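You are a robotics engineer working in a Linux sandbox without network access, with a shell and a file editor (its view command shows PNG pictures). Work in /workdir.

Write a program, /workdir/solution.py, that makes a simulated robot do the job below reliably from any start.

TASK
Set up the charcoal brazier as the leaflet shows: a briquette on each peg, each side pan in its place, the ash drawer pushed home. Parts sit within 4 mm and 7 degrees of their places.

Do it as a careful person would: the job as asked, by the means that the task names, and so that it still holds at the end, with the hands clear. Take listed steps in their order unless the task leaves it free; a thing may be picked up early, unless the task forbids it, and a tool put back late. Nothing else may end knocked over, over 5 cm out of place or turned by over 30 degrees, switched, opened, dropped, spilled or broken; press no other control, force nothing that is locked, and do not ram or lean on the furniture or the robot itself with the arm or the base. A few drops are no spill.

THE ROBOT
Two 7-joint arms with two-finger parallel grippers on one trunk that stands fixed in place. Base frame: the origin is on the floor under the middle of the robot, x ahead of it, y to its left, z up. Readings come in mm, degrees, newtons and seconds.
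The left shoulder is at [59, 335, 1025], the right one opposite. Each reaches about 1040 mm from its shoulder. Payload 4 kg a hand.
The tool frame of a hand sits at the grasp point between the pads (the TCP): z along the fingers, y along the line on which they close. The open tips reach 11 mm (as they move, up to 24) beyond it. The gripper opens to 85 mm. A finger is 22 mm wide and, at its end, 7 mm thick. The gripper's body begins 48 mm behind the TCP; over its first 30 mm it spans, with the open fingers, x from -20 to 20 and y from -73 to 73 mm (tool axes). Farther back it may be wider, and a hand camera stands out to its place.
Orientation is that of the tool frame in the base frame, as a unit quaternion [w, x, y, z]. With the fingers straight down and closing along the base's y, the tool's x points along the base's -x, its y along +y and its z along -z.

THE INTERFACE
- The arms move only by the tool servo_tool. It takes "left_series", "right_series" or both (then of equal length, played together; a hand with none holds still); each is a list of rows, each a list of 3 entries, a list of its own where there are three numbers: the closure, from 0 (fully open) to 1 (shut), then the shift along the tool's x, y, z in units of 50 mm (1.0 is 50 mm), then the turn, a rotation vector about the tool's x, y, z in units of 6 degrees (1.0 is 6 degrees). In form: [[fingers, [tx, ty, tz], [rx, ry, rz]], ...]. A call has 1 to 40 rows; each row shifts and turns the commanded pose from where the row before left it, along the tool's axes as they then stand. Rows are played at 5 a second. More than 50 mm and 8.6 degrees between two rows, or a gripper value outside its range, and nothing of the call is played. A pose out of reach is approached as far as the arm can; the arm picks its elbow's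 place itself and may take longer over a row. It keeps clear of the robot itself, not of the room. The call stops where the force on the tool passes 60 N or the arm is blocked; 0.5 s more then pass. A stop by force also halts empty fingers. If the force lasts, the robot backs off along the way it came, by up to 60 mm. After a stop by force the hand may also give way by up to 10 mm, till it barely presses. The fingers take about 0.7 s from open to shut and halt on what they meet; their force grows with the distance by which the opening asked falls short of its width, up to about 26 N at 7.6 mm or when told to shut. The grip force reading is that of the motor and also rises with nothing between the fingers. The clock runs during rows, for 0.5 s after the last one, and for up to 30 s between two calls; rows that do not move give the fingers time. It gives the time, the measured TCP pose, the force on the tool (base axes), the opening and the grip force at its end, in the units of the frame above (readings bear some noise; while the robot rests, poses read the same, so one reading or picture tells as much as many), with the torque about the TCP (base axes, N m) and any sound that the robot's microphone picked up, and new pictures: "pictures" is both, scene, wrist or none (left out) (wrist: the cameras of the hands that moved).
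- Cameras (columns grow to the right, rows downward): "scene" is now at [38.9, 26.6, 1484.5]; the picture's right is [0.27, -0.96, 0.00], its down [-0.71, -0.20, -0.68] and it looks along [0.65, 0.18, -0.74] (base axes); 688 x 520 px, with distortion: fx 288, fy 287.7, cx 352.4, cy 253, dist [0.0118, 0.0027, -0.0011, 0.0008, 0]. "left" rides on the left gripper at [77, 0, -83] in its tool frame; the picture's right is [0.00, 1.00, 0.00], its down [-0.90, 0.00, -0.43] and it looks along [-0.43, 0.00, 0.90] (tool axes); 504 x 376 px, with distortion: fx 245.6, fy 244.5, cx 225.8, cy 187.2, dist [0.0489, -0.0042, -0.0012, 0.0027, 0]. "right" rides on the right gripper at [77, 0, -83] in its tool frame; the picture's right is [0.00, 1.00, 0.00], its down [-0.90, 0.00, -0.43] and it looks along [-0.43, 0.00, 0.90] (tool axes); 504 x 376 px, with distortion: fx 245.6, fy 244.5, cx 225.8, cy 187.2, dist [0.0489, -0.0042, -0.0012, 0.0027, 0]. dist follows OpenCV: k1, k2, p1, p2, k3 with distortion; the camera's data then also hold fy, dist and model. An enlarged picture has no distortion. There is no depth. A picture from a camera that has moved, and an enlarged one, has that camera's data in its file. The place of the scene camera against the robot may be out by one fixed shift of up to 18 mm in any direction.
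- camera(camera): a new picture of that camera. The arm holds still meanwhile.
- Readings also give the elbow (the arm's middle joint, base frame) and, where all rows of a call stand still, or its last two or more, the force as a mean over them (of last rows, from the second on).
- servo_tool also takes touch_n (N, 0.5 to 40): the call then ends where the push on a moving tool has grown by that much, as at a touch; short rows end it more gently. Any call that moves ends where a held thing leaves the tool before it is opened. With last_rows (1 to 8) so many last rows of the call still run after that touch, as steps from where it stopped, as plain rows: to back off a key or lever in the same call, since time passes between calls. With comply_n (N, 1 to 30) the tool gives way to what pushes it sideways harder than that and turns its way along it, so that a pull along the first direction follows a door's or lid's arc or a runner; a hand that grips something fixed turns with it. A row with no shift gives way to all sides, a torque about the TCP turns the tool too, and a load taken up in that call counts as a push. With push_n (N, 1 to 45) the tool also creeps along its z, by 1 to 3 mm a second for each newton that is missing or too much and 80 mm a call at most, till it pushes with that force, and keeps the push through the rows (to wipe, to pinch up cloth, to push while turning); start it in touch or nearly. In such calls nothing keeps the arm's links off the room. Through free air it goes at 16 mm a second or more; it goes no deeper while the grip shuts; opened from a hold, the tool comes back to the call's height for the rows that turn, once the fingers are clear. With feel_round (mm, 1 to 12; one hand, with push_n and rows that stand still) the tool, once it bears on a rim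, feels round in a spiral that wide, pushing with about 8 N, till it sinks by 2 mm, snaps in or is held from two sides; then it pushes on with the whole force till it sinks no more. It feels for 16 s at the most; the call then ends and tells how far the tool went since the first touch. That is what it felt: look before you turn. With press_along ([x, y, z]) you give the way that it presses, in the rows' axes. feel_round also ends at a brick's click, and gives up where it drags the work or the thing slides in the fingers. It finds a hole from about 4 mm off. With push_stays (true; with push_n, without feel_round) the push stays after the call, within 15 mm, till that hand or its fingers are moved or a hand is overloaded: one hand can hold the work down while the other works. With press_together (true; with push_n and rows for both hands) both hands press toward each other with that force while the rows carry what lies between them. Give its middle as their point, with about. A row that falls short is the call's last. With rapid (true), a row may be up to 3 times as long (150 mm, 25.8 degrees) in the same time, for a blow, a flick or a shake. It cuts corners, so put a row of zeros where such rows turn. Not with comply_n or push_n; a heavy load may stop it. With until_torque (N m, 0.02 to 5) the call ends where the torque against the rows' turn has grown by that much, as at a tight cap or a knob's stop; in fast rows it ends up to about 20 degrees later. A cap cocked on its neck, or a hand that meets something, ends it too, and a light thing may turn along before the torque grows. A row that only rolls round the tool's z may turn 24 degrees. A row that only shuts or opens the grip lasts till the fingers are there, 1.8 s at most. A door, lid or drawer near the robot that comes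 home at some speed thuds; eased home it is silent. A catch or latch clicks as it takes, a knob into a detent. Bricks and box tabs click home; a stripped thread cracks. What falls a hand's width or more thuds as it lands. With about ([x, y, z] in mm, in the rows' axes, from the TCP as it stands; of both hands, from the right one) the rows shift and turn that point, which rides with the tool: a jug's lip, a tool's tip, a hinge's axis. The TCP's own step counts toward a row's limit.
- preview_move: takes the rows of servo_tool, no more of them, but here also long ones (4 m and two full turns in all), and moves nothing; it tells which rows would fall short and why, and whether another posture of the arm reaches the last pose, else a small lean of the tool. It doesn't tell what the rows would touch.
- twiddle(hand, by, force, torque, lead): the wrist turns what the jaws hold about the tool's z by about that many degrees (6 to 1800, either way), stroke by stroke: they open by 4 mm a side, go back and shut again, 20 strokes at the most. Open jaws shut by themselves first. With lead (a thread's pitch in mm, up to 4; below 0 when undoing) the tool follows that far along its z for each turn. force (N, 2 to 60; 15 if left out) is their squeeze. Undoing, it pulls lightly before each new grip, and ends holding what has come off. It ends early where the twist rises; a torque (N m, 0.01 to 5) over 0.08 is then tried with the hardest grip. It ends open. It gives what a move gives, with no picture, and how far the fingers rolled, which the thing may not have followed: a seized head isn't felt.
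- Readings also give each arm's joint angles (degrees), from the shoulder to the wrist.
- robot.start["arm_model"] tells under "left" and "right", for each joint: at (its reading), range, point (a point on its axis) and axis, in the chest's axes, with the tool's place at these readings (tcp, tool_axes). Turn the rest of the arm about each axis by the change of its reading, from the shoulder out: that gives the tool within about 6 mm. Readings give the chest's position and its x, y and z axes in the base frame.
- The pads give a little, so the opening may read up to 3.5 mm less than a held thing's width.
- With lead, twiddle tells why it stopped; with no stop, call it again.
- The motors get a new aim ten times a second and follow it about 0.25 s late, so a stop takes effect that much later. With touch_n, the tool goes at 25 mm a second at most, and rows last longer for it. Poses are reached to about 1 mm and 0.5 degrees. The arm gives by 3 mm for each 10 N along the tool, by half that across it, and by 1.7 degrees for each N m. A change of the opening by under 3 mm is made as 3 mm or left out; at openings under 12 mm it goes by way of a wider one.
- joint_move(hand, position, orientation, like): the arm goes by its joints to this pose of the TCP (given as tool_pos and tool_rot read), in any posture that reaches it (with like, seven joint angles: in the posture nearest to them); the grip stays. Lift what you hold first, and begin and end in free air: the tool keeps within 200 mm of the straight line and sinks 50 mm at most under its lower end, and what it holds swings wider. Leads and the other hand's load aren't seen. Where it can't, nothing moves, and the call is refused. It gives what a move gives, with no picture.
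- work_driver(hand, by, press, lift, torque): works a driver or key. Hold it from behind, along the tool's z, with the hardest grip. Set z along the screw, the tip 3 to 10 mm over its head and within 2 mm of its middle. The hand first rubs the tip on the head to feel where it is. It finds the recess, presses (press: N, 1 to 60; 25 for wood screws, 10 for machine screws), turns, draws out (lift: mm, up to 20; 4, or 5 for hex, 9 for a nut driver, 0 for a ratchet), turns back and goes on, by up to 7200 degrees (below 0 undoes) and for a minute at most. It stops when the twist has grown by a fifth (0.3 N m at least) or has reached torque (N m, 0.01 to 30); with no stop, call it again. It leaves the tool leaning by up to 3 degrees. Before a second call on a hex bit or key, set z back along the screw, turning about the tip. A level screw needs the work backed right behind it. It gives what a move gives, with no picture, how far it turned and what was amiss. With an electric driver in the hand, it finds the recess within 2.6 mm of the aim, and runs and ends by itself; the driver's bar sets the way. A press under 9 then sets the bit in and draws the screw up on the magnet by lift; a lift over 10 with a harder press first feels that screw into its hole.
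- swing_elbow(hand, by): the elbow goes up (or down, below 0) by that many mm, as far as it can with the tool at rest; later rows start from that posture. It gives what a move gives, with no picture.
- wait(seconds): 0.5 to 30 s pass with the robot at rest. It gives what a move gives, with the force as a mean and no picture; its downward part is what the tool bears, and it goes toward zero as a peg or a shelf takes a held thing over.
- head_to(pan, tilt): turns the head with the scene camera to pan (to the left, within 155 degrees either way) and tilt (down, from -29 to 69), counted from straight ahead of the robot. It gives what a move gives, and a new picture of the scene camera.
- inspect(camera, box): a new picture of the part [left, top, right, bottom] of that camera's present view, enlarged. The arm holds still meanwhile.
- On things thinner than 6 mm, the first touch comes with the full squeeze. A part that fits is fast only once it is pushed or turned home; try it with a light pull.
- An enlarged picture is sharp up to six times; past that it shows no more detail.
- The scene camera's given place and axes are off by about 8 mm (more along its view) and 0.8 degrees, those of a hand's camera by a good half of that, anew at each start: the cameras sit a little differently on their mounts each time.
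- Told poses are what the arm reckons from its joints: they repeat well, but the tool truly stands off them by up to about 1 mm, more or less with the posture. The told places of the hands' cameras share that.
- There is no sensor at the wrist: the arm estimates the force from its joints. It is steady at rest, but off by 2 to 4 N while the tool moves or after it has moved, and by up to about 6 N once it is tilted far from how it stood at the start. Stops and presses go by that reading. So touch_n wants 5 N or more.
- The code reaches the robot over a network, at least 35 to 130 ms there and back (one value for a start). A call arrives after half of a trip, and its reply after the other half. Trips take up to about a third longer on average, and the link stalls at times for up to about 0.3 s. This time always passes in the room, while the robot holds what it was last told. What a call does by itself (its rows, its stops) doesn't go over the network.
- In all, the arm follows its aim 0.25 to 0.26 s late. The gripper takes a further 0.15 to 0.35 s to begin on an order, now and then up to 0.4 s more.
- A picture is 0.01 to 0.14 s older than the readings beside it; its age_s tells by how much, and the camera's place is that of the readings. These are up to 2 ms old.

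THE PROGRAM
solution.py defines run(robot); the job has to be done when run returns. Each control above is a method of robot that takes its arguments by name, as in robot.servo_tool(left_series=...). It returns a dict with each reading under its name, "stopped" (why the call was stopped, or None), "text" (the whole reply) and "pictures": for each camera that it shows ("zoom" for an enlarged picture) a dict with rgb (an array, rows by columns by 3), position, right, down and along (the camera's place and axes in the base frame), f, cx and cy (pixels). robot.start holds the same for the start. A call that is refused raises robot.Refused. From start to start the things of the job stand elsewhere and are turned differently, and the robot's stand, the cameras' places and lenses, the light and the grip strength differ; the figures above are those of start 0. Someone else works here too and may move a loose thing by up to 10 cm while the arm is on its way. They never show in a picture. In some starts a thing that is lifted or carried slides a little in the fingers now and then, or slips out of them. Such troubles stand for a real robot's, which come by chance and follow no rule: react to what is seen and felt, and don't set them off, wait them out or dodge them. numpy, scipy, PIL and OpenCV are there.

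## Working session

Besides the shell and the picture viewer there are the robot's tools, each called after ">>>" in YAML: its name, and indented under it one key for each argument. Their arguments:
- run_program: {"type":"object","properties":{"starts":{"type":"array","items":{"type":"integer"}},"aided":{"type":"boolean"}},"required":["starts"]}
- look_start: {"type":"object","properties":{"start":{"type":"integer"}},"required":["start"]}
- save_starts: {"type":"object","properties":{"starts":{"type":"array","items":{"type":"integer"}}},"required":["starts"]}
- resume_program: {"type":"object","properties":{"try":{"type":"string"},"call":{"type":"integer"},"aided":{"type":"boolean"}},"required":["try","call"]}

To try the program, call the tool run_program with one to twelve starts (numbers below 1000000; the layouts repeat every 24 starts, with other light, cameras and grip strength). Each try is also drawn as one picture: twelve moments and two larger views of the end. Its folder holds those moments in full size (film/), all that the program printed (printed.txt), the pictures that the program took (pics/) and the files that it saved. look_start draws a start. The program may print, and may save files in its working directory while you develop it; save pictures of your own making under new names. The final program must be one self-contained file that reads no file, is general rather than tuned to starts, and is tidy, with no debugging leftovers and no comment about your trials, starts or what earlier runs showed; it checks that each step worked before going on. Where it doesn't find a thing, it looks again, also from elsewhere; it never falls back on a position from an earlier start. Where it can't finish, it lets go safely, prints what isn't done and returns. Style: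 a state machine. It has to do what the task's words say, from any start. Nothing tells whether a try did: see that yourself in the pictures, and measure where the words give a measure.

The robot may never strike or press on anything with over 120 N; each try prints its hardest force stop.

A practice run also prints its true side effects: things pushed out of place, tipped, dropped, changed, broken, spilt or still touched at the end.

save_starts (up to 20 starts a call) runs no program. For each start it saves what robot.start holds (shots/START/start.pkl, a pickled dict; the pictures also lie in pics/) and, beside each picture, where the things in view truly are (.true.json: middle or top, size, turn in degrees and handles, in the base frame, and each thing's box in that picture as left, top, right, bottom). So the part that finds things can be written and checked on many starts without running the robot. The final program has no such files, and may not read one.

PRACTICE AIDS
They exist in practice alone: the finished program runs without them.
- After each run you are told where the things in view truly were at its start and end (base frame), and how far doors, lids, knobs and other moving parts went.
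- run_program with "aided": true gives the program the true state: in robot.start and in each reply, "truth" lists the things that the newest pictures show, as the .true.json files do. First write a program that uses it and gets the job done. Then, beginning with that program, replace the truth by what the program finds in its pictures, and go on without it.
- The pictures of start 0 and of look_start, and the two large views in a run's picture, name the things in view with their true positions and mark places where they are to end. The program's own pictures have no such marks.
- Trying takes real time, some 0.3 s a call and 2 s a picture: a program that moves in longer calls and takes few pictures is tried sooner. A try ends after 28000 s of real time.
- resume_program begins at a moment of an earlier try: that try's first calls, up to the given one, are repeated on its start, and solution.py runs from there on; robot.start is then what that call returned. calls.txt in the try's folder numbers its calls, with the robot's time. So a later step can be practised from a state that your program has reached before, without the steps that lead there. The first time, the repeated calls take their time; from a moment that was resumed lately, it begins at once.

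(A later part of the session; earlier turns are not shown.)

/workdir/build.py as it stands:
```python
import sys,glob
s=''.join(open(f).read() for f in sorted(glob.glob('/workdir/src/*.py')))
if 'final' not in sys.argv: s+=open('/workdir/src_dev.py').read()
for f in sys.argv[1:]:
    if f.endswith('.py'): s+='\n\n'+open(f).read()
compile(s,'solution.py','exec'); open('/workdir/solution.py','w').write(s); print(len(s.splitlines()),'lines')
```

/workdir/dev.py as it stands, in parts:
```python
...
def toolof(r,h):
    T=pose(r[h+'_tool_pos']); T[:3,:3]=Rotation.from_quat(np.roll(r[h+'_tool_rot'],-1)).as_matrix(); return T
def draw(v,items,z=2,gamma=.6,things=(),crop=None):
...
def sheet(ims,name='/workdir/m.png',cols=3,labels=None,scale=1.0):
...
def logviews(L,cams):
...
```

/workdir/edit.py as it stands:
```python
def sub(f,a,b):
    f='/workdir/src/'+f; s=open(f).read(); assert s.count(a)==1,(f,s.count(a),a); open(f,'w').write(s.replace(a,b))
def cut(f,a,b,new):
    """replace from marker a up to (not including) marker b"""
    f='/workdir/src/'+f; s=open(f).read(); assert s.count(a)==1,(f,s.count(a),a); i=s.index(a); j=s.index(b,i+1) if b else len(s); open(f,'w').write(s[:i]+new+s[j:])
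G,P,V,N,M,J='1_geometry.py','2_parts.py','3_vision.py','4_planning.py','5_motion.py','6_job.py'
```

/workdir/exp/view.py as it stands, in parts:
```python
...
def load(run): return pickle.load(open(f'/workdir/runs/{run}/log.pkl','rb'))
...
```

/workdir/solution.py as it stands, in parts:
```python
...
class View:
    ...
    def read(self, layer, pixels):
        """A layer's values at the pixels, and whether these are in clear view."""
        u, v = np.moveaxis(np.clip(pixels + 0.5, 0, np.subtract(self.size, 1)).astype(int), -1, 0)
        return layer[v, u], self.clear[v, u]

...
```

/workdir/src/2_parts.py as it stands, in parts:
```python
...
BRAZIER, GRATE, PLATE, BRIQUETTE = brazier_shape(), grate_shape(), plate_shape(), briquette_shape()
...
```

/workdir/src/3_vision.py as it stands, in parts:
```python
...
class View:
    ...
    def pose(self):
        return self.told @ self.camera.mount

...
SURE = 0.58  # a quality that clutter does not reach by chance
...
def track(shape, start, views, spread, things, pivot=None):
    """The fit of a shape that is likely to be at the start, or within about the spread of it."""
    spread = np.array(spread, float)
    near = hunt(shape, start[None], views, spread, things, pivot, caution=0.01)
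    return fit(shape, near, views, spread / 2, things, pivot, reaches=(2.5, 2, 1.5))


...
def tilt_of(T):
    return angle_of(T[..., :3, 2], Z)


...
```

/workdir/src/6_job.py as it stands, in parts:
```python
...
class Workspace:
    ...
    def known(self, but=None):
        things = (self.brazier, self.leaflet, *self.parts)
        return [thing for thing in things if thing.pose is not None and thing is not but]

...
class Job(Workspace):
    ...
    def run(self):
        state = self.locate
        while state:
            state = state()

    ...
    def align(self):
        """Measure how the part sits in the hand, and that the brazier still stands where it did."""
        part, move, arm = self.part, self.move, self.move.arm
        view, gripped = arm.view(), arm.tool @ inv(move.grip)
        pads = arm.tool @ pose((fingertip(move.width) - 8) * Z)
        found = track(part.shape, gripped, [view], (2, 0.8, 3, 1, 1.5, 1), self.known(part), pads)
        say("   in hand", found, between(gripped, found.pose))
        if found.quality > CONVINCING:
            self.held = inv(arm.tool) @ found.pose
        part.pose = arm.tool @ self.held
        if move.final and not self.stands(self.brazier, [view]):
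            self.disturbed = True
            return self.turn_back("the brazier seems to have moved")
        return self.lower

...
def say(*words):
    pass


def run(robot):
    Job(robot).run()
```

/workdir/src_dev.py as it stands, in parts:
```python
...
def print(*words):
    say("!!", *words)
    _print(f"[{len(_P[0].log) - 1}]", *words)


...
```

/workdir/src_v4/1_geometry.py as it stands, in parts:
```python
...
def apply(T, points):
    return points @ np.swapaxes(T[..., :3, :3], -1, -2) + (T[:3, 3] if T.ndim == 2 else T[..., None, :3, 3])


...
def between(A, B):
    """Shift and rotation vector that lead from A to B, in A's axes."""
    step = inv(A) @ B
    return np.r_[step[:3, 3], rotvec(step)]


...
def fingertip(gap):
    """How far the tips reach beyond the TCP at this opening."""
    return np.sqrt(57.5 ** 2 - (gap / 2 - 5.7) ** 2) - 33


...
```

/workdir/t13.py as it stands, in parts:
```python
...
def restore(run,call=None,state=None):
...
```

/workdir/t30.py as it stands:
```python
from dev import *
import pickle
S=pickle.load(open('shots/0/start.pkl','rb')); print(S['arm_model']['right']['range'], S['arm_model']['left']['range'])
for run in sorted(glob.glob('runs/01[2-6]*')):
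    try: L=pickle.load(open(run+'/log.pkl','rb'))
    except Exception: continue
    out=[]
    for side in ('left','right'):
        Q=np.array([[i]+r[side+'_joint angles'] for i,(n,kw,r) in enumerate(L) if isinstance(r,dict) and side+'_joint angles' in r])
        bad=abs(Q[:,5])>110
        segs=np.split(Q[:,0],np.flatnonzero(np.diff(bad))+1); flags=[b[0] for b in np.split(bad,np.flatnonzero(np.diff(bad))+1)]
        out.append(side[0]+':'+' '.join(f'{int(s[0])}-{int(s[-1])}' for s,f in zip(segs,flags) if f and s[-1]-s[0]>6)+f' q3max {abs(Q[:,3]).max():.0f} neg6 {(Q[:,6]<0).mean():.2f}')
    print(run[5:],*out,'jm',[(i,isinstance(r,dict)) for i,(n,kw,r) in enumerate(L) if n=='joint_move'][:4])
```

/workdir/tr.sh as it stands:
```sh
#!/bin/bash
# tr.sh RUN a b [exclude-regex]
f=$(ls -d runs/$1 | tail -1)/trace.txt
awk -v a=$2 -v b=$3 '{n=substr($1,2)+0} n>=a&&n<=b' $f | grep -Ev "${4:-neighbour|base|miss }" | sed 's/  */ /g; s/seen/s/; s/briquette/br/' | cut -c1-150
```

```bash
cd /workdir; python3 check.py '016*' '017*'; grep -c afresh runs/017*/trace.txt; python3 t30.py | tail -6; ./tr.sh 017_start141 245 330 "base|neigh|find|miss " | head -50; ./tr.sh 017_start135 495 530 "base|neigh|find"
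```

```text
016_start121 OK  gra 0.0/0 pla 1.4/0 dra 1.0/0 kim 1.1/0 cor 0.8/1 chi 1.4/0 gar 1.2/1 b1 1.2/0 b2 0.5/1 b0 1.6/1 b3 1.6/0 b5 1.4/0 b4 1.8/1
016_start123 OK  gra 1.0/0 pla 0.0/0 dra 0.5/0 kim 0.6/1 cor 1.2/1 chi 2.0/0 gar 1.2/0 b4 1.6/1 b5 0.7/2 b3 2.8/2 b0 2.2/2 b2 2.5/1 b1 2.1/0
016_start124 OK  gra 1.4/1 pla 1.0/1 dra 1.0/0 kim 1.6/1 cor 1.1/1 chi 1.9/1 gar 3.0/1 b1 1.6/1 b2 1.5/2 b0 2.4/1 b3 1.3/1 b5 2.4/0 b4 0.5/1
016_start128 BAD gra 2.2/0 pla 491.0/5 dra 293.9/4 kim 1.7/1 cor 1.0/0 chi 2.6/1 gar 316.8/96 b1 3.0/0 b2 2.2/0 b0 1.1/0 b3 2.7/1 b5 1.1/1 b4 2.9/0
016_start131 BAD gra 0.0/0 pla 457.4/6 dra 316.7/6 kim 2.3/1 cor 1.0/1 chi 0.1/0 gar 256.7/180 b1 0.6/0 b2 0.7/1 b0 1.2/1 b3 0.5/0 b5 1.1/0 b4 0.8/0
016_start133 OK  gra 1.4/1 pla 1.0/1 dra 0.8/0 kim 1.4/1 cor 1.4/0 chi 2.2/1 gar 0.1/0 b2 2.4/1 b1 3.0/1 b3 3.2/1 b0 1.0/1 b4 1.7/0 b5 0.6/1
017_start128 OK  gra 2.0/0 pla 2.2/0 dra 0.8/0 kim 1.7/0 cor 1.3/1 chi 2.6/0 gar 1.0/2 b1 3.1/0 b2 1.5/0 b0 1.1/0 b3 3.0/0 b5 0.1/0 b4 3.0/1
017_start131 OK  gra 1.0/0 pla 1.4/0 dra 0.4/0 kim 0.1/1 cor 1.1/0 chi 1.1/0 gar 1.0/1 b1 2.5/0 b2 0.9/0 b0 1.3/0 b3 2.4/1 b5 0.7/0 b4 0.8/1
017_start135 OK  gra 1.4/1 pla 1.4/0 dra 1.3/0 kim 0.7/0 cor 1.5/1 chi 2.4/1 gar 1.5/0 b1 0.8/0 b2 0.3/1 b0 2.1/0 b3 2.8/0 b5 1.5/0 b4 2.8/0
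017_start137 OK  gra 1.0/0 pla 1.4/0 dra 0.5/0 kim 1.8/0 cor 2.4/0 chi 0.8/1 gar 0.4/1 b2 2.1/0 b3 1.5/0 b1 0.8/0 b4 3.4/0 b0 2.0/1 b5 2.2/0
017_start141 OK  gra 1.4/0 pla 0.0/1 dra 1.0/0 kim 0.8/0 cor 1.7/1 chi 0.8/1 gar 0.4/0 b2 1.8/0 b3 2.8/0 b1 3.0/0 b4 2.4/0 b0 3.0/0 b5 1.6/1
017_start142 OK  gra 1.0/0 pla 2.2/1 dra 0.3/0 kim 0.8/0 cor 0.6/0 chi 0.8/1 gar 1.7/0 b1 1.5/1 b2 1.2/1 b0 2.5/1 b3 1.5/0 b5 1.9/1 b4 1.2/1
runs/017_start128/trace.txt:0
runs/017_start131/trace.txt:0
runs/017_start135/trace.txt:0
runs/017_start137/trace.txt:0
runs/017_start141/trace.txt:0
runs/017_start142/trace.txt:0
016_start121 l: q3max 78 neg6 0.01 r: q3max 66 neg6 0.00 jm []
016_start123 l: q3max 141 neg6 0.00 r: q3max 74 neg6 0.02 jm [(275, True)]
016_start124 l: q3max 78 neg6 0.01 r:303-349 368-450 456-512 529-538 547-642 q3max 103 neg6 0.55 jm [(472, False)]
016_start128 l:357-373 380-394 q3max 96 neg6 0.04 r:323-528 539-585 595-615 626-646 657-705 715-757 768-780 q3max 110 neg6 0.62 jm [(402, True), (518, False), (550, False), (576, False)]
016_start131 l: q3max 77 neg6 0.00 r: q3max 78 neg6 0.00 jm []
016_start133 l: q3max 87 neg6 0.00 r: q3max 67 neg6 0.00 jm []
[249] examine br 2 q0.80 s1.00 at[ 214.9 -610.6 745.9] yaw15.9 tilt17.6
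[249] move right tilt10 w32 at[-10. 6. 16.] c2.2 off0 1
[255] near q0.85 s1.00 at[ 215.4 -610.7 745.1] yaw17.0 tilt18.2 [ 0.3 -0. -1. -0.4 -0.5 1. ]
[258] gap 32.0 36.6
[262] in hand q0.22 s0.57 at[ 629.9 -454.7 857. ] yaw-166.9 tilt1.7 [-1.9 1.9 0.9 0.4 1.2 0.5]
[265] lowered 47.2 True 32.0
[266] !! br 2: it caught on the way in
[267] in hand q0.22 s0.56 at[ 624.5 -453.2 853.3] yaw-167.0 tilt2.7 [ 1.2 -1.7 2.3 -1.4 -1.5 0.3]
[269] lowered 42.5 True 32.0
[270] !! br 2: it caught on the way in
[271] in hand q0.24 s0.57 at[ 625.8 -449.8 854.4] yaw-167.3 tilt1.3 [ 0.2 -1.7 3.4 0.3 1.2 -0.5]
[273] lowered 43.7 True 32.0
[274] !! br 2: it caught on the way in
[275] in hand q0.25 s0.55 at[ 628.4 -452.5 856.8] yaw-167.0 tilt0.7 [ 0.7 -1. 5.9 0.5 0.5 0.2]
[277] lowered 42.9 True 32.0
[278] !! br 2: it caught on the way in
[279] in hand q0.24 s0.57 at[ 624.8 -453.5 852.2] yaw-166.7 tilt1.4 [ 1.9 -1.5 1.4 0.4 1.2 0.6]
[281] lowered 43.1 True 32.0
[282] !! br 2: it caught on the way in
[283] in hand q0.25 s0.56 at[ 626.6 -449.8 854.2] yaw-166.4 tilt1.0 [ 0.9 -1.3 3.3 0.4 1. 0.4]
[285] lowered 41.7 True 32.0
[286] !! br 2: it caught on the way in
[287] in hand q0.23 s0.58 at[ 622.2 -450.2 850.1] yaw-167.2 tilt1.9 [ 1.3 -1.9 -0.5 -1.5 -0.4 0.2]
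[289] lowered 44.4 True 32.0
[290] !! br 2: it caught on the way in
[290] !! br 2: it does not go in
[293] in hand q0.32 s0.58 at[ 212.6 -612.2 762.7] yaw16.4 tilt18.0 [-3.8 2.4 -5.3 0. 0.8 -0.2]
[295] lowered 10.8 True 32.0
[304] examine br 2 q0.77 s1.00 at[ 207.3 -607.8 740.9] yaw73.8 tilt0.0
[304] move right tilt0 w32 at[ 0. 0. 16.] c0.3 off0 1
[310] near q0.81 s1.00 at[ 208. -607.4 740.2] yaw73.7 tilt0.2 [ 0.6 -0.5 -0.7 -0.2 -0. -0.1]
[312] gap 32.0 35.9
[316] in hand q0.74 s0.63 at[ 628.5 -450.7 849.1] yaw-166.9 tilt0.3 [-0.9 -0.6 -1. 0.4 -0.1 0.1]
[319] lowered 0 False 32.0
[328] examine br 2 q0.84 s0.88 at[ 628.8 -452.2 804.3] yaw-166.7 tilt0.0
[496] near q0.91 s0.74 at[816.2 544.6 748.2] yaw5.8 tilt0.1 [-0.7 -0.1 -0.2 0.1 0.1 0.1]
[498] gap 19.2 33.0
[502] in hand q0.89 s0.64 at[703.5 166. 864.5] yaw-62.1 tilt0.5 [ 0.1 -1.8 -0.9 -0.6 -0.3 -0.1]
[505] lowered 10.7 True 19.2
[506] !! grill plate: it caught on the way in
[507] in hand q0.87 s0.64 at[705.9 166.5 867.3] yaw-62.1 tilt1.1 [ 1.3 -1.1 -0.9 -0.2 -1.1 -0. ]
[509] lowered 9.6 True 18.8
[510] !! grill plate: it caught on the way in
[511] in hand q0.81 s0.64 at[704.3 167.7 867.3] yaw-62.1 tilt0.1 [ 1.3 -0.3 -0.8 0.3 -1.1 -0. ]
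[514] lowered 11.0 True 19.2
[515] !! grill plate: it caught on the way in
[516] in hand q0.80 s0.64 at[705.9 163.5 867.7] yaw-62.0 tilt1.0 [ 2.7 -0.7 0.1 0.1 -2.5 0.2]
[518] lowered 0.6 True 19.2
[527] examine grill plate q0.87 s0.76 at[702.3 165.4 843.3] yaw-62.0 tilt0.0
[527] miss kimchi pan [ 1.4 -1.6 1.4] -0.2 1.3
[527] miss corn pan [0.3 0.5 1.7] -0.7 1.7
[527] miss chilli pan [0.8 0.4 2.2] -1.4 1.9
[527] miss garlic pan [-3.5 0.1 -0.9] 1.0 0.5
[527] miss grill plate [ 1.3 -2.4 0.3] 0.2 0.0
```

```bash
cd /workdir && cat > t37.py <<'EOF'
from t13 import *
job,L,S,cams=restore('017_start141',258,'align'); m=S['move']; G=m['grip']
ims=[];lab=[]
for a,b in((254,255),(261,262),(266,267),(292,293)):
    for v in logviews([L[0]]+L[a-3:b+1],cams)[-1:]:
        r=[r for n,kw,r in L[:b+1] if isinstance(r,dict) and 'right_tool_pos' in r][-1]; T=toolof(r,'right')@inv(G) if a>255 else m['start']
        c=apply(T,BRIQUETTE.centre); ims.append(draw(v,[(BRIQUETTE,T)],z=3,crop=(c,70))); lab.append(b)
        print(b,c.round(),tilt_of(T).round(),[(t['centre'],t['tilt'],t['yaw']) for t in L[b][2].get('truth',[]) if 'briq' in t['name'] and norm(c-t['centre'])<30])
sheet(ims,cols=4,labels=lab,scale=.8)
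EOF
python3 t37.py
```

```text
255 [ 211. -607.  763.] 18.0 [([210.0, -607.0, 762.0], 18, 74.0)]
262 [ 628. -453.  874.] 0.0 [([637.0, -456.0, 856.0], 9, -107.0)]
267 [ 626. -455.  869.] 1.0 [([634.0, -457.0, 858.0], 13, -108.0)]
293 [ 211. -608.  786.] 18.0 [([206.0, -609.0, 773.0], 9, 74.0)]
```

View /workdir/m.png

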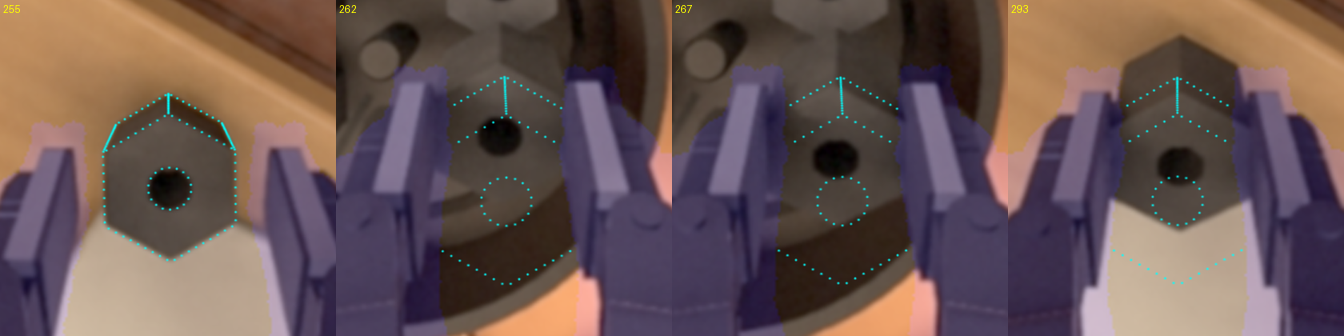

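```bash
cd /workdir && cat > t38.py <<'EOF'
"""in-hand fits: narrow against wide"""
from t13 import *
from multiprocessing import Pool
def one(run):
    try: job,L,S,cams=restore(run,0,'choose')
    except Exception: return []
    out=[]
    for s in pickle.load(open(f'runs/{run}/snaps.pkl','rb'))[0]:
        if s['state']!='align': continue
        for t in [job.brazier,job.leaflet,*job.parts]: t.pose,t.seat,t.seated,t.setbacks=s['things'][t.name]
        part=[t for t in job.parts if t.name==s['part']][0]; m=s['move']; c=s['call']
        V=logviews([L[0]]+L[c-3:c+2],cams)
        if not V or L[c+1][0]!='camera': continue
        tool=toolof([r for n,kw,r in L[:c+1] if isinstance(r,dict) and 'left_tool_pos' in r][-1],m['arm']); g=tool@inv(m['grip']); pads=tool@pose((fingertip(m['width'])-8)*Z)
        key=part.name[:5] if part.shape is not PLATE else 'domed'
        TT=[t['centre'] for t in L[c+1][2].get('truth',[]) if key in t['name']] or [[0,0,0]]
        e=lambda T:min(norm(apply(T,part.shape.centre)-t) for t in TT)
        f=track(part.shape,g,V[-1:],(2,.8,3,1,1.5,1),job.known(part),pads)
        if f.quality<.6 or e(f.pose)>5 and part.shape is BRIQUETTE:
            w=track(part.shape,g,V[-1:],(7,1.5,10,2,7,2),job.known(part),pads)
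            out.append((part.name[:5],f"{run[4:]}:{c} {part.name[:5]} e0 {e(g):.0f} narrow {f.quality:.2f}/{e(f.pose):.0f} wide {w.quality:.2f}/{e(w.pose):.0f} {between(g,w.pose).round()}",f.quality,w.quality,e(f.pose),e(w.pose)))
    return out
R=sum(Pool(2,maxtasksperchild=1).map(one,[r[5:] for r in sorted(glob.glob('runs/01[23567]*'))],1),[])
print(len(R)); print('\n'.join(r[1] for r in R if r[3]>r[2]+.06 or r[0]=='briqu'))
print('poor',[r[1][:52] for r in R if max(r[2],r[3])<.48])
EOF
time python3 t38.py
```

```text
47
start31:177 briqu e0 2 narrow 0.59/1 wide 0.59/1 [-1.  2. -0. -0.  1. -0.]
start31:433 garli e0 2 narrow 0.55/1 wide 0.72/2 [ 3.  3.  3.  0. -2. -1.]
start31:518 ash d e0 2 narrow 0.45/4 wide 0.52/6 [ 0. -1. -5.  1.  2. -0.]
start31:522 ash d e0 2 narrow 0.44/3 wide 0.52/5 [ 1. -1.  5.  2. -3.  0.]
start38:211 briqu e0 2 narrow 0.33/3 wide 0.34/5 [-0. -1. -3.  1. -3. -1.]
start40:183 briqu e0 2 narrow 0.57/1 wide 0.58/1 [-1. -1. -2.  0. -0. -0.]
start43:600 garli e0 4 narrow 0.59/3 wide 0.69/3 [ 2.  1.  1.  0. -0. -0.]
start43:623 garli e0 2 narrow 0.59/3 wide 0.69/8 [-2.  7.  3.  1.  1.  1.]
start44:153 briqu e0 0 narrow 0.60/1 wide 0.59/1 [-1.  1. -0.  1.  0.  0.]
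start48:476 garli e0 2 narrow 0.51/1 wide 0.58/1 [ 0. -0.  2. -2. -1. -3.]
start58:334 corn  e0 1 narrow 0.56/2 wide 0.77/3 [ 3. -1.  2. -2. -1. -0.]
start58:522 ash d e0 2 narrow 0.44/3 wide 0.60/4 [ 2. -2.  1.  2. -1. -0.]
start100:259 briqu e0 2 narrow 0.00/3 wide 0.36/11 [-6. -4.  4.  2. -5. -1.]
start121:151 briqu e0 2 narrow 0.59/2 wide 0.59/1 [ 0.  0.  1.  0. -0.  0.]
start123:185 briqu e0 0 narrow 0.60/2 wide 0.61/2 [-2.  0.  1.  0.  0. -1.]
start123:615 garli e0 3 narrow 0.53/2 wide 0.70/6 [ 2. -1.  9. -0. -1. -3.]
start124:530 garli e0 3 narrow 0.57/2 wide 0.70/3 [-2.  1. -1.  1.  0. -4.]
start128:154 briqu e0 1 narrow 0.59/1 wide 0.59/1 [-0. -1.  1.  1.  0. -0.]
start128:520 garli e0 4 narrow 0.50/4 wide 0.58/3 [-4.  1.  2.  3. -1.  4.]
start128:578 garli e0 4 narrow 0.42/3 wide 0.67/2 [-3. -1.  1.  1. -0.  4.]
start128:668 garli e0 1 narrow 0.49/3 wide 0.62/6 [ 1.  0.  7.  3. -1.  3.]
start133:178 briqu e0 1 narrow 0.59/0 wide 0.60/0 [-1.  1. -1.  0.  0. -0.]
start128:158 briqu e0 3 narrow 0.54/2 wide 0.57/1 [-1. -2. -3.  0. -1. -0.]
start128:254 briqu e0 4 narrow 0.00/7 wide 0.00/11 [-3. -4.  6.  3. -8. -0.]
start135:157 briqu e0 1 narrow 0.00/4 wide 0.21/12 [-10.  -4.   7.  -2.   2.  -1.]
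start135:276 briqu e0 1 narrow 0.60/3 wide 0.62/3 [ 0. -1. -0.  1. -1. -1.]
start141:165 briqu e0 3 narrow 0.52/5 wide 0.71/1 [-0.  2. -3.  3.  4.  1.]
start141:261 briqu e0 21 narrow 0.22/20 wide 0.67/1 [-12.   6. -18.   5.   8.   0.]
start141:266 briqu e0 14 narrow 0.22/16 wide 0.66/1 [-12.   6. -10.   8.  11.   1.]
start141:270 briqu e0 14 narrow 0.24/18 wide 0.65/1 [-12.   6. -10.   7.  11.   0.]
start141:274 briqu e0 14 narrow 0.25/20 wide 0.69/1 [-12.   6. -10.   7.  11.   1.]
start141:278 briqu e0 14 narrow 0.24/17 wide 0.68/1 [-12.   6. -10.   8.  11.   1.]
start141:282 briqu e0 14 narrow 0.25/18 wide 0.66/2 [-12.   6. -10.   8.  11.   1.]
start141:286 briqu e0 14 narrow 0.23/15 wide 0.71/2 [-12.   6. -10.   7.  11.  -0.]
start141:292 briqu e0 14 narrow 0.32/7 wide 0.83/2 [ -9.   6. -11.   7.  11.  -0.]
start141:493 garli e0 4 narrow 0.52/5 wide 0.60/8 [-3.  8. -0.  2.  1.  0.]
poor ['start31:515 ash d e0 2 narrow 0.46/4 wide 0.48/5 [ 0', 'start38:211 briqu e0 2 narrow 0.33/3 wide 0.34/5 [-0', 'start100:259 briqu e0 2 narrow 0.00/3 wide 0.36/11 [', 'start128:254 briqu e0 4 narrow 0.00/7 wide 0.00/11 [', 'start135:157 briqu e0 1 narrow 0.00/4 wide 0.21/12 [']
real	0m51.631s
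user	1m37.705s
sys	0m3.206s
```

```bash
cd /workdir && cat > e.py <<'EOF'
from edit import *
sub(J,'''        found = track(part.shape, gripped, [view], (2, 0.8, 3, 1, 1.5, 1), self.known(part), pads)
        say("   in hand", found, between(gripped, found.pose))
''','''        found, slid = (track(part.shape, gripped, [view], spread, self.known(part), pads)
                       for spread in ((2, 0.8, 3, 1, 1.5, 1), (7, 1.5, 10, 2, 7, 2)))
        if slid.quality > max(found.quality + 0.18, SURE):
            found = slid
        say("   in hand", found, between(gripped, found.pose))
''')
EOF
python3 e.py; cat > t37.py <<'EOF'
from t13 import *
ims=[];lab=[]
for run,c in(('017_start135',157),('017_start128',254),('012_start38',211),('015_start100',259)):
    job,L,S,cams=restore(run,c,'align'); m=S['move']; v=logviews([L[0]]+L[c-3:c+2],cams)[-1]
    T=job.arms[m['arm']=='right'].tool@inv(m['grip']); ims.append(draw(v,[(BRIQUETTE,T)],z=3,crop=(apply(T,BRIQUETTE.centre),70),things=job.known(job.part))); lab.append(run)
    print(run,m['grip'][:3,2].round(2),m['final'],[l.strip()[:110] for l in open(f'runs/{run}/trace.txt') if l.startswith((f'[{c+1}]',f'[{c+3}]',f'[{c+4}]'))])
sheet(ims,cols=4,labels=lab,scale=.8)
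EOF
python3 t37.py
```

```text
017_start135 [ 0.09  0.05 -0.99] False ['[158]    in hand q0.00 seen0.00 at[580.2  68.4 756.1] yaw15.4 tilt0.7 [ 2.2  1.9 -3.4 -0.7 -0.2  0. ]', '[160]    lowered 0.0 True 31.9']
017_start128 [ 0. -0. -1.] False ['[255]    in hand q0.00 seen0.00 at[577.5  38.  764.7] yaw14.8 tilt0.4 [-0.6 -1.2  3.2  0.  -0.3 -0. ]']
012_start38 [ 0. -0. -1.] False ['[212]    in hand q0.33 seen0.62 at[645.  209.5 771.8] yaw-4.8 tilt1.3 [ 0.3 -1.2 -1.6  0.2 -1.2 -0.4]', '[214]    lowered 5.0 True 32.0']
015_start100 [ 0. -0. -1.] False ['[260]    in hand q0.00 seen0.00 at[539.7  81.5 759.9] yaw0.3 tilt0.6 [-0.4 -0.8  1.   0.1 -0.5  0.1]']
```

View /workdir/m.png

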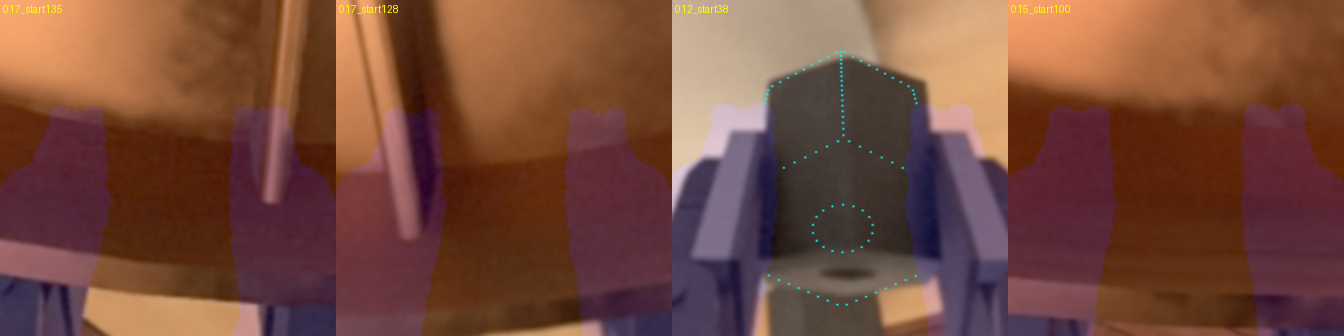

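```bash
cd /workdir && python3 build.py && (cat hook_drop.py; echo "_MODE = {'grate','b0','b3','b5','kimc','garl','plate','drawer'}; _ROWS = (3, 13)") >> solution.py && python3 -c "compile(open('solution.py').read(),'s','exec')"
```

```text
1942 lines
```

>>> run_program:
  starts: [148,152,159,167,161,145]
  aided: true

```text
start 148: the program ran to its end; ended at 3362 s after 1386 calls; force stops 0; side effects: none; picture: runs/018_start148/film.png
truly, at the start (base frame, mm): charcoal brazier middle [691.0, 157.0, 794.0], turned -93.0 degrees; ash drawer middle [560.0, 586.0, 765.0], turned 89.0 degrees; fire grate middle [719.0, 408.0, 770.0], turned -86.0 degrees; charcoal briquette middle [570.0, -220.0, 766.0], turned -90.0 degrees; charcoal briquette middle [588.0, -280.0, 766.0], turned -27.0 degrees; charcoal briquette middle [680.0, -220.0, 766.0], turned -68.0 degrees; charcoal briquette middle [711.0, -302.0, 763.0], turned -75.0 degrees; charcoal briquette middle [924.0, -43.0, 758.0], turned -73.0 degrees; charcoal briquette middle [890.0, -299.0, 758.0], turned -127.0 degrees; corn side pan middle [740.0, -90.0, 766.0], turned -90.0 degrees; kimchi side pan middle [584.0, -90.0, 766.0], turned -90.0 degrees; garlic side pan middle [923.0, -143.0, 763.0], turned 177.0 degrees; chilli side pan middle [662.0, -90.0, 766.0], turned -90.0 degrees; domed grill plate middle [866.0, 612.0, 772.0], turned -105.0 degrees
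truly, at the end (base frame, mm): charcoal brazier middle [691.0, 157.0, 794.0], turned -93.0 degrees; ash drawer middle [560.0, 586.0, 765.0], turned 89.0 degrees; fire grate middle [691.0, 158.0, 818.0], turned -93.0 degrees; charcoal briquette middle [689.0, 117.0, 822.0], turned -3.0 degrees; charcoal briquette middle [615.0, -109.0, 792.0], turned -39.0 degrees; charcoal briquette middle [727.0, 178.0, 822.0], turned -122.0 degrees; charcoal briquette middle [711.0, -302.0, 763.0], turned -75.0 degrees; charcoal briquette middle [726.0, 136.0, 822.0], turned -3.0 degrees; charcoal briquette middle [890.0, -299.0, 758.0], turned -127.0 degrees; corn side pan middle [740.0, -90.0, 766.0], turned -90.0 degrees; kimchi side pan middle [584.0, -90.0, 766.0], turned -90.0 degrees; garlic side pan middle [923.0, -143.0, 763.0], turned 177.0 degrees; chilli side pan middle [662.0, -90.0, 766.0], turned -90.0 degrees; domed grill plate middle [866.0, 612.0, 772.0], turned -105.0 degrees
[99] DROP grate 6 from [712. 330. 871.] -> [([714.0, 342.0, 770.0], 8)]
[100] fire grate: it slipped out of the fingers
[187] DROP b0 12 from [686. 173. 867.] -> [([673.0, 206.0, 827.0], 154)]
[188] briquette 1: it slipped out of the fingers
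[345] DROP b3 10 from [629. -88. 811.] -> [([615.0, -109.0, 792.0], 49)]
[346] briquette 3: it slipped out of the fingers
[380] briquette 3: not where it was
[502] briquette 3: not where it was
[517] joint_move None
[574] briquette 3: not where it was
[694] briquette 3: not where it was
[762] briquette 3: not where it was
[777] joint_move None
[834] briquette 3: not where it was
[849] joint_move None
[935] briquette 3: not where it was
[1030] briquette 3: not where it was
[1096] briquette 3: not where it was
[1205] briquette 3: not where it was
[1208] REFUSED joint_move it found no way there; nothing moved
[1209] joint_move None
[1312] briquette 3: not where it was
[1321] joint_move None
[1384] briquette 3: not where it was
[1386] Not done: briquette 3, briquette 4, briquette 6, kimchi pan, corn pan, chilli pan, garlic pan, grill plate, ash drawer
calls 1387 cpu 935

start 152: the program ran to its end; ended at 3291 s after 1637 calls; force stops 0; side effects: none; picture: runs/018_start152/film.png
truly, at the start (base frame, mm): charcoal brazier middle [677.0, 164.0, 794.0], turned -86.0 degrees; ash drawer middle [593.0, 500.0, 765.0], turned -90.0 degrees; fire grate middle [720.0, 382.0, 770.0], turned -90.0 degrees; charcoal briquette middle [570.0, -220.0, 766.0], turned -90.0 degrees; charcoal briquette middle [542.0, -303.0, 763.0], turned 158.0 degrees; charcoal briquette middle [617.0, -267.0, 766.0], turned 0.0 degrees; charcoal briquette middle [738.0, -250.0, 766.0], turned -154.0 degrees; charcoal briquette middle [915.0, -15.0, 758.0], turned -134.0 degrees; charcoal briquette middle [935.0, -313.0, 758.0], turned -152.0 degrees; corn side pan middle [740.0, -90.0, 766.0], turned -90.0 degrees; kimchi side pan middle [584.0, -90.0, 766.0],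 turned -90.0 degrees; garlic side pan middle [929.0, -200.0, 763.0], turned -17.0 degrees; chilli side pan middle [662.0, -90.0, 766.0], turned -90.0 degrees; domed grill plate middle [810.0, 627.0, 771.0], turned 123.0 degrees
truly, at the end (base frame, mm): charcoal brazier middle [677.0, 164.0, 794.0], turned -86.0 degrees; ash drawer middle [593.0, 500.0, 765.0], turned -90.0 degrees; fire grate middle [676.0, 164.0, 818.0], turned -87.0 degrees; charcoal briquette middle [711.0, 188.0, 822.0], turned 63.0 degrees; charcoal briquette middle [640.0, 142.0, 822.0], turned 124.0 degrees; charcoal briquette middle [674.0, 207.0, 822.0], turned 63.0 degrees; charcoal briquette middle [677.0, 124.0, 822.0], turned -117.0 degrees; charcoal briquette middle [713.0, 144.0, 822.0], turned 63.0 degrees; charcoal briquette middle [641.0, 183.0, 822.0], turned 4.0 degrees; corn side pan middle [740.0, -90.0, 766.0], turned -90.0 degrees; kimchi side pan middle [510.0, -87.0, 760.0], turned -65.0 degrees; garlic side pan middle [929.0, -200.0, 763.0], turned -17.0 degrees; chilli side pan middle [662.0, -90.0, 766.0], turned -90.0 degrees; domed grill plate middle [810.0, 627.0, 771.0], turned 123.0 degrees
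[99] DROP grate 4 from [713. 345. 870.] -> [([713.0, 359.0, 770.0], 0)]
[100] fire grate: it slipped out of the fingers
[125] fire grate: the brazier has been measured anew
[172] servo_tool stopped in row 29 (left hand): the held thing left the tool; the commanded pose is now the measured one
[173] briquette 1: it slipped out of the fingers
[198] briquette 1: the brazier has been measured anew
[216] DROP b0 7 from [807. 319. 798.] -> [([788.0, 334.0, 764.0], 90)]
[217] briquette 1: it slipped out of the fingers
[362] DROP b3 8 from [602. 106. 872.] -> [([581.0, 123.0, 841.0], 90), ([678.0, 124.0, 822.0], 0)]
[363] briquette 2: it slipped out of the fingers
[421] joint_move None
[531] DROP b5 8 from [600.  85. 873.] -> [([640.0, 143.0, 822.0], 0), ([584.0, 130.0, 843.0], 90)]
[532] briquette 3: it slipped out of the fingers
[604] briquette 3: the brazier has been measured anew
[653] DROP kimc 8 from [624. -28. 872.] -> []
[654] kimchi pan: it slipped out of the fingers
[754] kimchi pan: not where it was
[769] kimchi pan: not where it was
[868] kimchi pan: not where it was
[990] kimchi pan: not where it was
[1009] joint_move None
[1093] kimchi pan: not where it was
[1204] kimchi pan: not where it was
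[1213] joint_move None
[1273] kimchi pan: not where it was
[1392] kimchi pan: not where it was
[1399] joint_move None
[1515] kimchi pan: not where it was
[1522] joint_move None
[1626] joint_move None
[1635] kimchi pan: not found
[1637] Not done: kimchi pan, corn pan, chilli pan, garlic pan, grill plate, ash drawer
calls 1638 cpu 523

start 159: the program ran to its end; ended at 1508 s after 744 calls; force stops 0; side effects: none; picture: runs/018_start159/film.png
truly, at the start (base frame, mm): charcoal brazier middle [704.0, 167.0, 794.0], turned -92.0 degrees; ash drawer middle [617.0, 550.0, 765.0], turned -99.0 degrees; fire grate middle [724.0, 413.0, 770.0], turned -99.0 degrees; charcoal briquette middle [574.0, -247.0, 766.0], turned -86.0 degrees; charcoal briquette middle [659.0, -256.0, 766.0], turned -165.0 degrees; charcoal briquette middle [538.0, -306.0, 764.0], turned 136.0 degrees; charcoal briquette middle [737.0, -297.0, 766.0], turned -153.0 degrees; charcoal briquette middle [751.0, -222.0, 766.0], turned -74.0 degrees; charcoal briquette middle [824.0, -251.0, 766.0], turned -86.0 degrees; corn side pan middle [734.0, -105.0, 766.0], turned -86.0 degrees; kimchi side pan middle [579.0, -116.0, 766.0], turned -86.0 degrees; garlic side pan middle [877.0, -90.0, 764.0], turned 82.0 degrees; chilli side pan middle [657.0, -111.0, 766.0], turned -86.0 degrees; domed grill plate middle [817.0, 546.0, 772.0], turned -99.0 degrees; pan board middle [706.0, -162.0, 744.0], turned -86.0 degrees
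truly, at the end (base frame, mm): charcoal brazier middle [704.0, 167.0, 794.0], turned -92.0 degrees; ash drawer middle [617.0, 550.0, 765.0], turned -99.0 degrees; fire grate middle [705.0, 168.0, 818.0], turned -153.0 degrees; charcoal briquette middle [705.0, 126.0, 822.0], turned -3.0 degrees; charcoal briquette middle [743.0, 187.0, 822.0], turned -2.0 degrees; charcoal briquette middle [672.0, 189.0, 822.0], turned 117.0 degrees; charcoal briquette middle [670.0, 148.0, 822.0], turned -122.0 degrees; charcoal briquette middle [740.0, 146.0, 822.0], turned -123.0 degrees; charcoal briquette middle [708.0, 208.0, 822.0], turned 178.0 degrees; corn side pan middle [715.0, -73.0, 766.0], turned -96.0 degrees; kimchi side pan middle [622.0, -2.0, 775.0], turned -17.0 degrees; garlic side pan middle [877.0, -90.0, 764.0], turned 82.0 degrees; chilli side pan middle [653.0, -141.0, 766.0], turned -85.0 degrees; domed grill plate middle [817.0, 546.0, 772.0], turned -99.0 degrees
[100] DROP grate 12 from [709. 224. 874.] -> [([710.0, 251.0, 870.0], 2)]
[101] fire grate: it slipped out of the fingers
[164] DROP b0 11 from [745. -30. 818.] -> [([773.0, -87.0, 764.0], 90)]
[165] briquette 2: it slipped out of the fingers
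[228] servo_tool stopped in row 7 (left hand): the held thing left the tool; the commanded pose is now the measured one
[229] briquette 2: it slipped out of the fingers
[245] joint_move None
[412] DROP b3 8 from [633. 112. 870.] -> [([703.0, 127.0, 822.0], 0), ([611.0, 128.0, 841.0], 90)]
[413] briquette 5: it slipped out of the fingers
[555] DROP b5 6 from [ 571. -209.  811.] -> [([568.0, -219.0, 766.0], 0)]
[556] briquette 1: it slipped out of the fingers
[610] DROP kimc 11 from [655.   1. 870.] -> [([622.0, -2.0, 775.0], 74)]
[611] kimchi pan: it slipped out of the fingers
[621] joint_move None
[639] kimchi pan: not where it was
[654] kimchi pan: no way to take it
[660] kimchi pan: not where it was
[684] kimchi pan: no way to take it
[690] kimchi pan: not where it was
[705] kimchi pan: no way to take it
[711] kimchi pan: no way to take it
[717] kimchi pan: no way to take it
[723] kimchi pan: no way to take it
[729] kimchi pan: no way to take it
[735] kimchi pan: no way to take it
[741] kimchi pan: no way to take it
[744] Not done: kimchi pan, corn pan, chilli pan, garlic pan, grill plate, ash drawer
calls 745 cpu 231

start 167: the program ran to its end; ended at 3080 s after 1451 calls; force stops 0; side effects: none; picture: runs/018_start167/film.png
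truly, at the start (base frame, mm): charcoal brazier middle [722.0, 165.0, 794.0], turned -87.0 degrees; ash drawer middle [591.0, 537.0, 765.0], turned -98.0 degrees; fire grate middle [701.0, 403.0, 770.0], turned -98.0 degrees; charcoal briquette middle [570.0, -220.0, 766.0], turned -90.0 degrees; charcoal briquette middle [632.0, -238.0, 766.0], turned 84.0 degrees; charcoal briquette middle [568.0, -280.0, 766.0], turned 150.0 degrees; charcoal briquette middle [711.0, -308.0, 762.0], turned -123.0 degrees; charcoal briquette middle [784.0, -282.0, 766.0], turned -122.0 degrees; charcoal briquette middle [886.0, -266.0, 762.0], turned 111.0 degrees; corn side pan middle [740.0, -90.0, 766.0], turned -90.0 degrees; kimchi side pan middle [584.0, -90.0, 766.0], turned -90.0 degrees; garlic side pan middle [896.0, -126.0, 762.0], turned 80.0 degrees; chilli side pan middle [662.0, -90.0, 766.0], turned -90.0 degrees; domed grill plate middle [791.0, 538.0, 772.0], turned -98.0 degrees
truly, at the end (base frame, mm): charcoal brazier middle [722.0, 165.0, 794.0], turned -87.0 degrees; ash drawer middle [591.0, 537.0, 765.0], turned -98.0 degrees; fire grate middle [723.0, 167.0, 818.0], turned -148.0 degrees; charcoal briquette middle [758.0, 188.0, 822.0], turned -117.0 degrees; charcoal briquette middle [759.0, 148.0, 822.0], turned 122.0 degrees; charcoal briquette middle [689.0, 144.0, 822.0], turned -178.0 degrees; charcoal briquette middle [687.0, 185.0, 822.0], turned 63.0 degrees; charcoal briquette middle [724.0, 127.0, 822.0], turned -117.0 degrees; charcoal briquette middle [721.0, 207.0, 822.0], turned 123.0 degrees; corn side pan middle [740.0, -90.0, 766.0], turned -90.0 degrees; kimchi side pan middle [588.0, -63.0, 780.0], turned -94.0 degrees; garlic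 side pan middle [896.0, -126.0, 762.0], turned 81.0 degrees; chilli side pan middle [662.0, -90.0, 766.0], turned -90.0 degrees; domed grill plate middle [791.0, 538.0, 772.0], turned -98.0 degrees
[97] DROP grate 12 from [718. 220. 875.] -> [([716.0, 238.0, 870.0], 0)]
[98] fire grate: it slipped out of the fingers
[159] DROP b0 3 from [ 644. -203.  804.] -> [([570.0, -220.0, 766.0], 0), ([640.0, -216.0, 766.0], 0)]
[160] briquette 6: it slipped out of the fingers
[288] joint_move None
[310] DROP b3 9 from [651. 257. 871.] -> []
[311] briquette 1: it slipped out of the fingers
[453] DROP b5 7 from [609. 119. 872.] -> []
[454] briquette 2: it slipped out of the fingers
[467] joint_move None
[485] joint_move None
[503] joint_move None
[557] DROP kimc 6 from [645. -34. 811.] -> [([588.0, -67.0, 780.0], 90)]
[558] kimchi pan: it slipped out of the fingers
[678] kimchi pan: not where it was
[703] joint_move None
[748] kimchi pan: not where it was
[844] joint_move None
[850] kimchi pan: not where it was
[874] kimchi pan: not where it was
[940] kimchi pan: not where it was
[955] kimchi pan: not where it was
[1051] joint_move None
[1057] kimchi pan: not where it was
[1176] kimchi pan: not where it was
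[1188] joint_move None
[1277] kimchi pan: not where it was
[1287] joint_move None
[1305] kimchi pan: not where it was
[1329] kimchi pan: not where it was
[1448] kimchi pan: not where it was
[1451] Not done: kimchi pan, corn pan, chilli pan, garlic pan, grill plate, ash drawer
calls 1452 cpu 552

start 161: the program ran to its end; ended at 2050 s after 929 calls; force stops 0; side effects: none; picture: runs/018_start161/film.png
truly, at the start (base frame, mm): charcoal brazier middle [654.0, -422.0, 794.0], turned -137.0 degrees; ash drawer middle [871.0, -67.0, 765.0], turned -143.0 degrees; fire grate middle [853.0, -239.0, 770.0], turned -143.0 degrees; charcoal briquette middle [281.0, -607.0, 766.0], turned -134.0 degrees; charcoal briquette middle [311.0, -688.0, 766.0], turned -106.0 degrees; charcoal briquette middle [227.0, -648.0, 766.0], turned 20.0 degrees; charcoal briquette middle [368.0, -755.0, 766.0], turned -101.0 degrees; charcoal briquette middle [408.0, -818.0, 766.0], turned 57.0 degrees; charcoal briquette middle [695.0, -714.0, 758.0], turned -46.0 degrees; corn side pan middle [494.0, -632.0, 766.0], turned -134.0 degrees; kimchi side pan middle [382.0, -524.0, 766.0], turned -134.0 degrees; garlic side pan middle [550.0, -687.0, 766.0], turned -134.0 degrees; chilli side pan middle [438.0, -578.0, 766.0], turned -134.0 degrees; domed grill plate middle [1012.0, -208.0, 772.0], turned -143.0 degrees; pan board middle [433.0, -650.0, 744.0], turned -134.0 degrees
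truly, at the end (base frame, mm): charcoal brazier middle [654.0, -422.0, 794.0], turned -137.0 degrees; ash drawer middle [871.0, -67.0, 765.0], turned -143.0 degrees; fire grate middle [840.0, -267.0, 769.0], turned 66.0 degrees; charcoal briquette middle [281.0, -607.0, 766.0], turned -134.0 degrees; charcoal briquette middle [311.0, -688.0, 766.0], turned -106.0 degrees; charcoal briquette middle [227.0, -648.0, 766.0], turned 20.0 degrees; charcoal briquette middle [368.0, -755.0, 766.0], turned -101.0 degrees; charcoal briquette middle [408.0, -818.0, 766.0], turned 57.0 degrees; charcoal briquette middle [695.0, -714.0, 758.0], turned -46.0 degrees; corn side pan middle [494.0, -632.0, 766.0], turned -134.0 degrees; kimchi side pan middle [382.0, -524.0, 766.0], turned -134.0 degrees; garlic side pan middle [550.0, -687.0, 766.0], turned -134.0 degrees; chilli side pan middle [438.0, -578.0, 766.0], turned -134.0 degrees; domed grill plate middle [1012.0, -208.0, 772.0], turned -143.0 degrees
[104] DROP grate 9 from [ 752. -332.  873.] -> []
[105] fire grate: it slipped out of the fingers
[113] joint_move None
[225] fire grate: not where it was
[282] joint_move None
[342] fire grate: not where it was
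[399] joint_move None
[464] fire grate: not where it was
[579] fire grate: not where it was
[694] fire grate: not where it was
[751] joint_move None
[816] fire grate: not where it was
[926] fire grate: not found
[929] Not done: fire grate, briquette 1, briquette 2, briquette 3, briquette 4, briquette 5, briquette 6, kimchi pan, corn pan, chilli pan, garlic pan, grill plate, ash drawer
calls 930 cpu 460

start 145: the program ran to its end; ended at 2408 s after 1104 calls; force stops 0; side effects: none; picture: runs/018_start145/film.png
truly, at the start (base frame, mm): charcoal brazier middle [429.0, 662.0, 794.0], turned -46.0 degrees; ash drawer middle [37.0, 856.0, 765.0], turned 131.0 degrees; fire grate middle [256.0, 851.0, 770.0], turned -45.0 degrees; charcoal briquette middle [594.0, 283.0, 766.0], turned -45.0 degrees; charcoal briquette middle [684.0, 251.0, 762.0], turned 40.0 degrees; charcoal briquette middle [672.0, 361.0, 766.0], turned -23.0 degrees; charcoal briquette middle [729.0, 300.0, 763.0], turned -143.0 degrees; charcoal briquette middle [802.0, 444.0, 766.0], turned -98.0 degrees; charcoal briquette middle [899.0, 546.0, 758.0], turned 113.0 degrees; corn side pan middle [622.0, 495.0, 766.0], turned -45.0 degrees; kimchi side pan middle [512.0, 385.0, 766.0], turned -45.0 degrees; garlic side pan middle [718.0, 593.0, 766.0], turned 129.0 degrees; chilli side pan middle [567.0, 440.0, 766.0], turned -45.0 degrees; domed grill plate middle [203.0, 1005.0, 772.0], turned -45.0 degrees; pan board middle [638.0, 434.0, 744.0], turned -45.0 degrees
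truly, at the end (base frame, mm): charcoal brazier middle [429.0, 662.0, 794.0], turned -46.0 degrees; ash drawer middle [37.0, 856.0, 765.0], turned 131.0 degrees; fire grate middle [279.0, 848.0, 769.0], turned 155.0 degrees; charcoal briquette middle [594.0, 283.0, 766.0], turned -45.0 degrees; charcoal briquette middle [684.0, 251.0, 762.0], turned 40.0 degrees; charcoal briquette middle [672.0, 361.0, 766.0], turned -23.0 degrees; charcoal briquette middle [729.0, 300.0, 763.0], turned -143.0 degrees; charcoal briquette middle [802.0, 444.0, 766.0], turned -98.0 degrees; charcoal briquette middle [899.0, 546.0, 758.0], turned 113.0 degrees; corn side pan middle [622.0, 495.0, 766.0], turned -45.0 degrees; kimchi side pan middle [512.0, 385.0, 766.0], turned -45.0 degrees; garlic side pan middle [718.0, 593.0, 766.0], turned 129.0 degrees; chilli side pan middle [567.0, 440.0, 766.0], turned -45.0 degrees; domed grill plate middle [203.0, 1005.0, 772.0], turned -45.0 degrees; grate board middle [188.0, 902.0, 744.0], turned -45.0 degrees
[96] DROP grate 10 from [355. 745. 875.] -> []
[97] fire grate: it slipped out of the fingers
[170] fire grate: not where it was
[286] fire grate: not where it was
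[371] joint_move None
[407] fire grate: not where it was
[494] REFUSED joint_move it found no way there; nothing moved
[495] joint_move None
[525] fire grate: not where it was
[641] fire grate: not where it was
[759] fire grate: not where it was
[843] joint_move None
[876] fire grate: not where it was
[990] fire grate: not where it was
[1077] joint_move None
[1102] fire grate: not found
[1104] Not done: fire grate, briquette 1, briquette 2, briquette 3, briquette 4, briquette 5, briquette 6, kimchi pan, corn pan, chilli pan, garlic pan, grill plate, ash drawer
calls 1105 cpu 568
```

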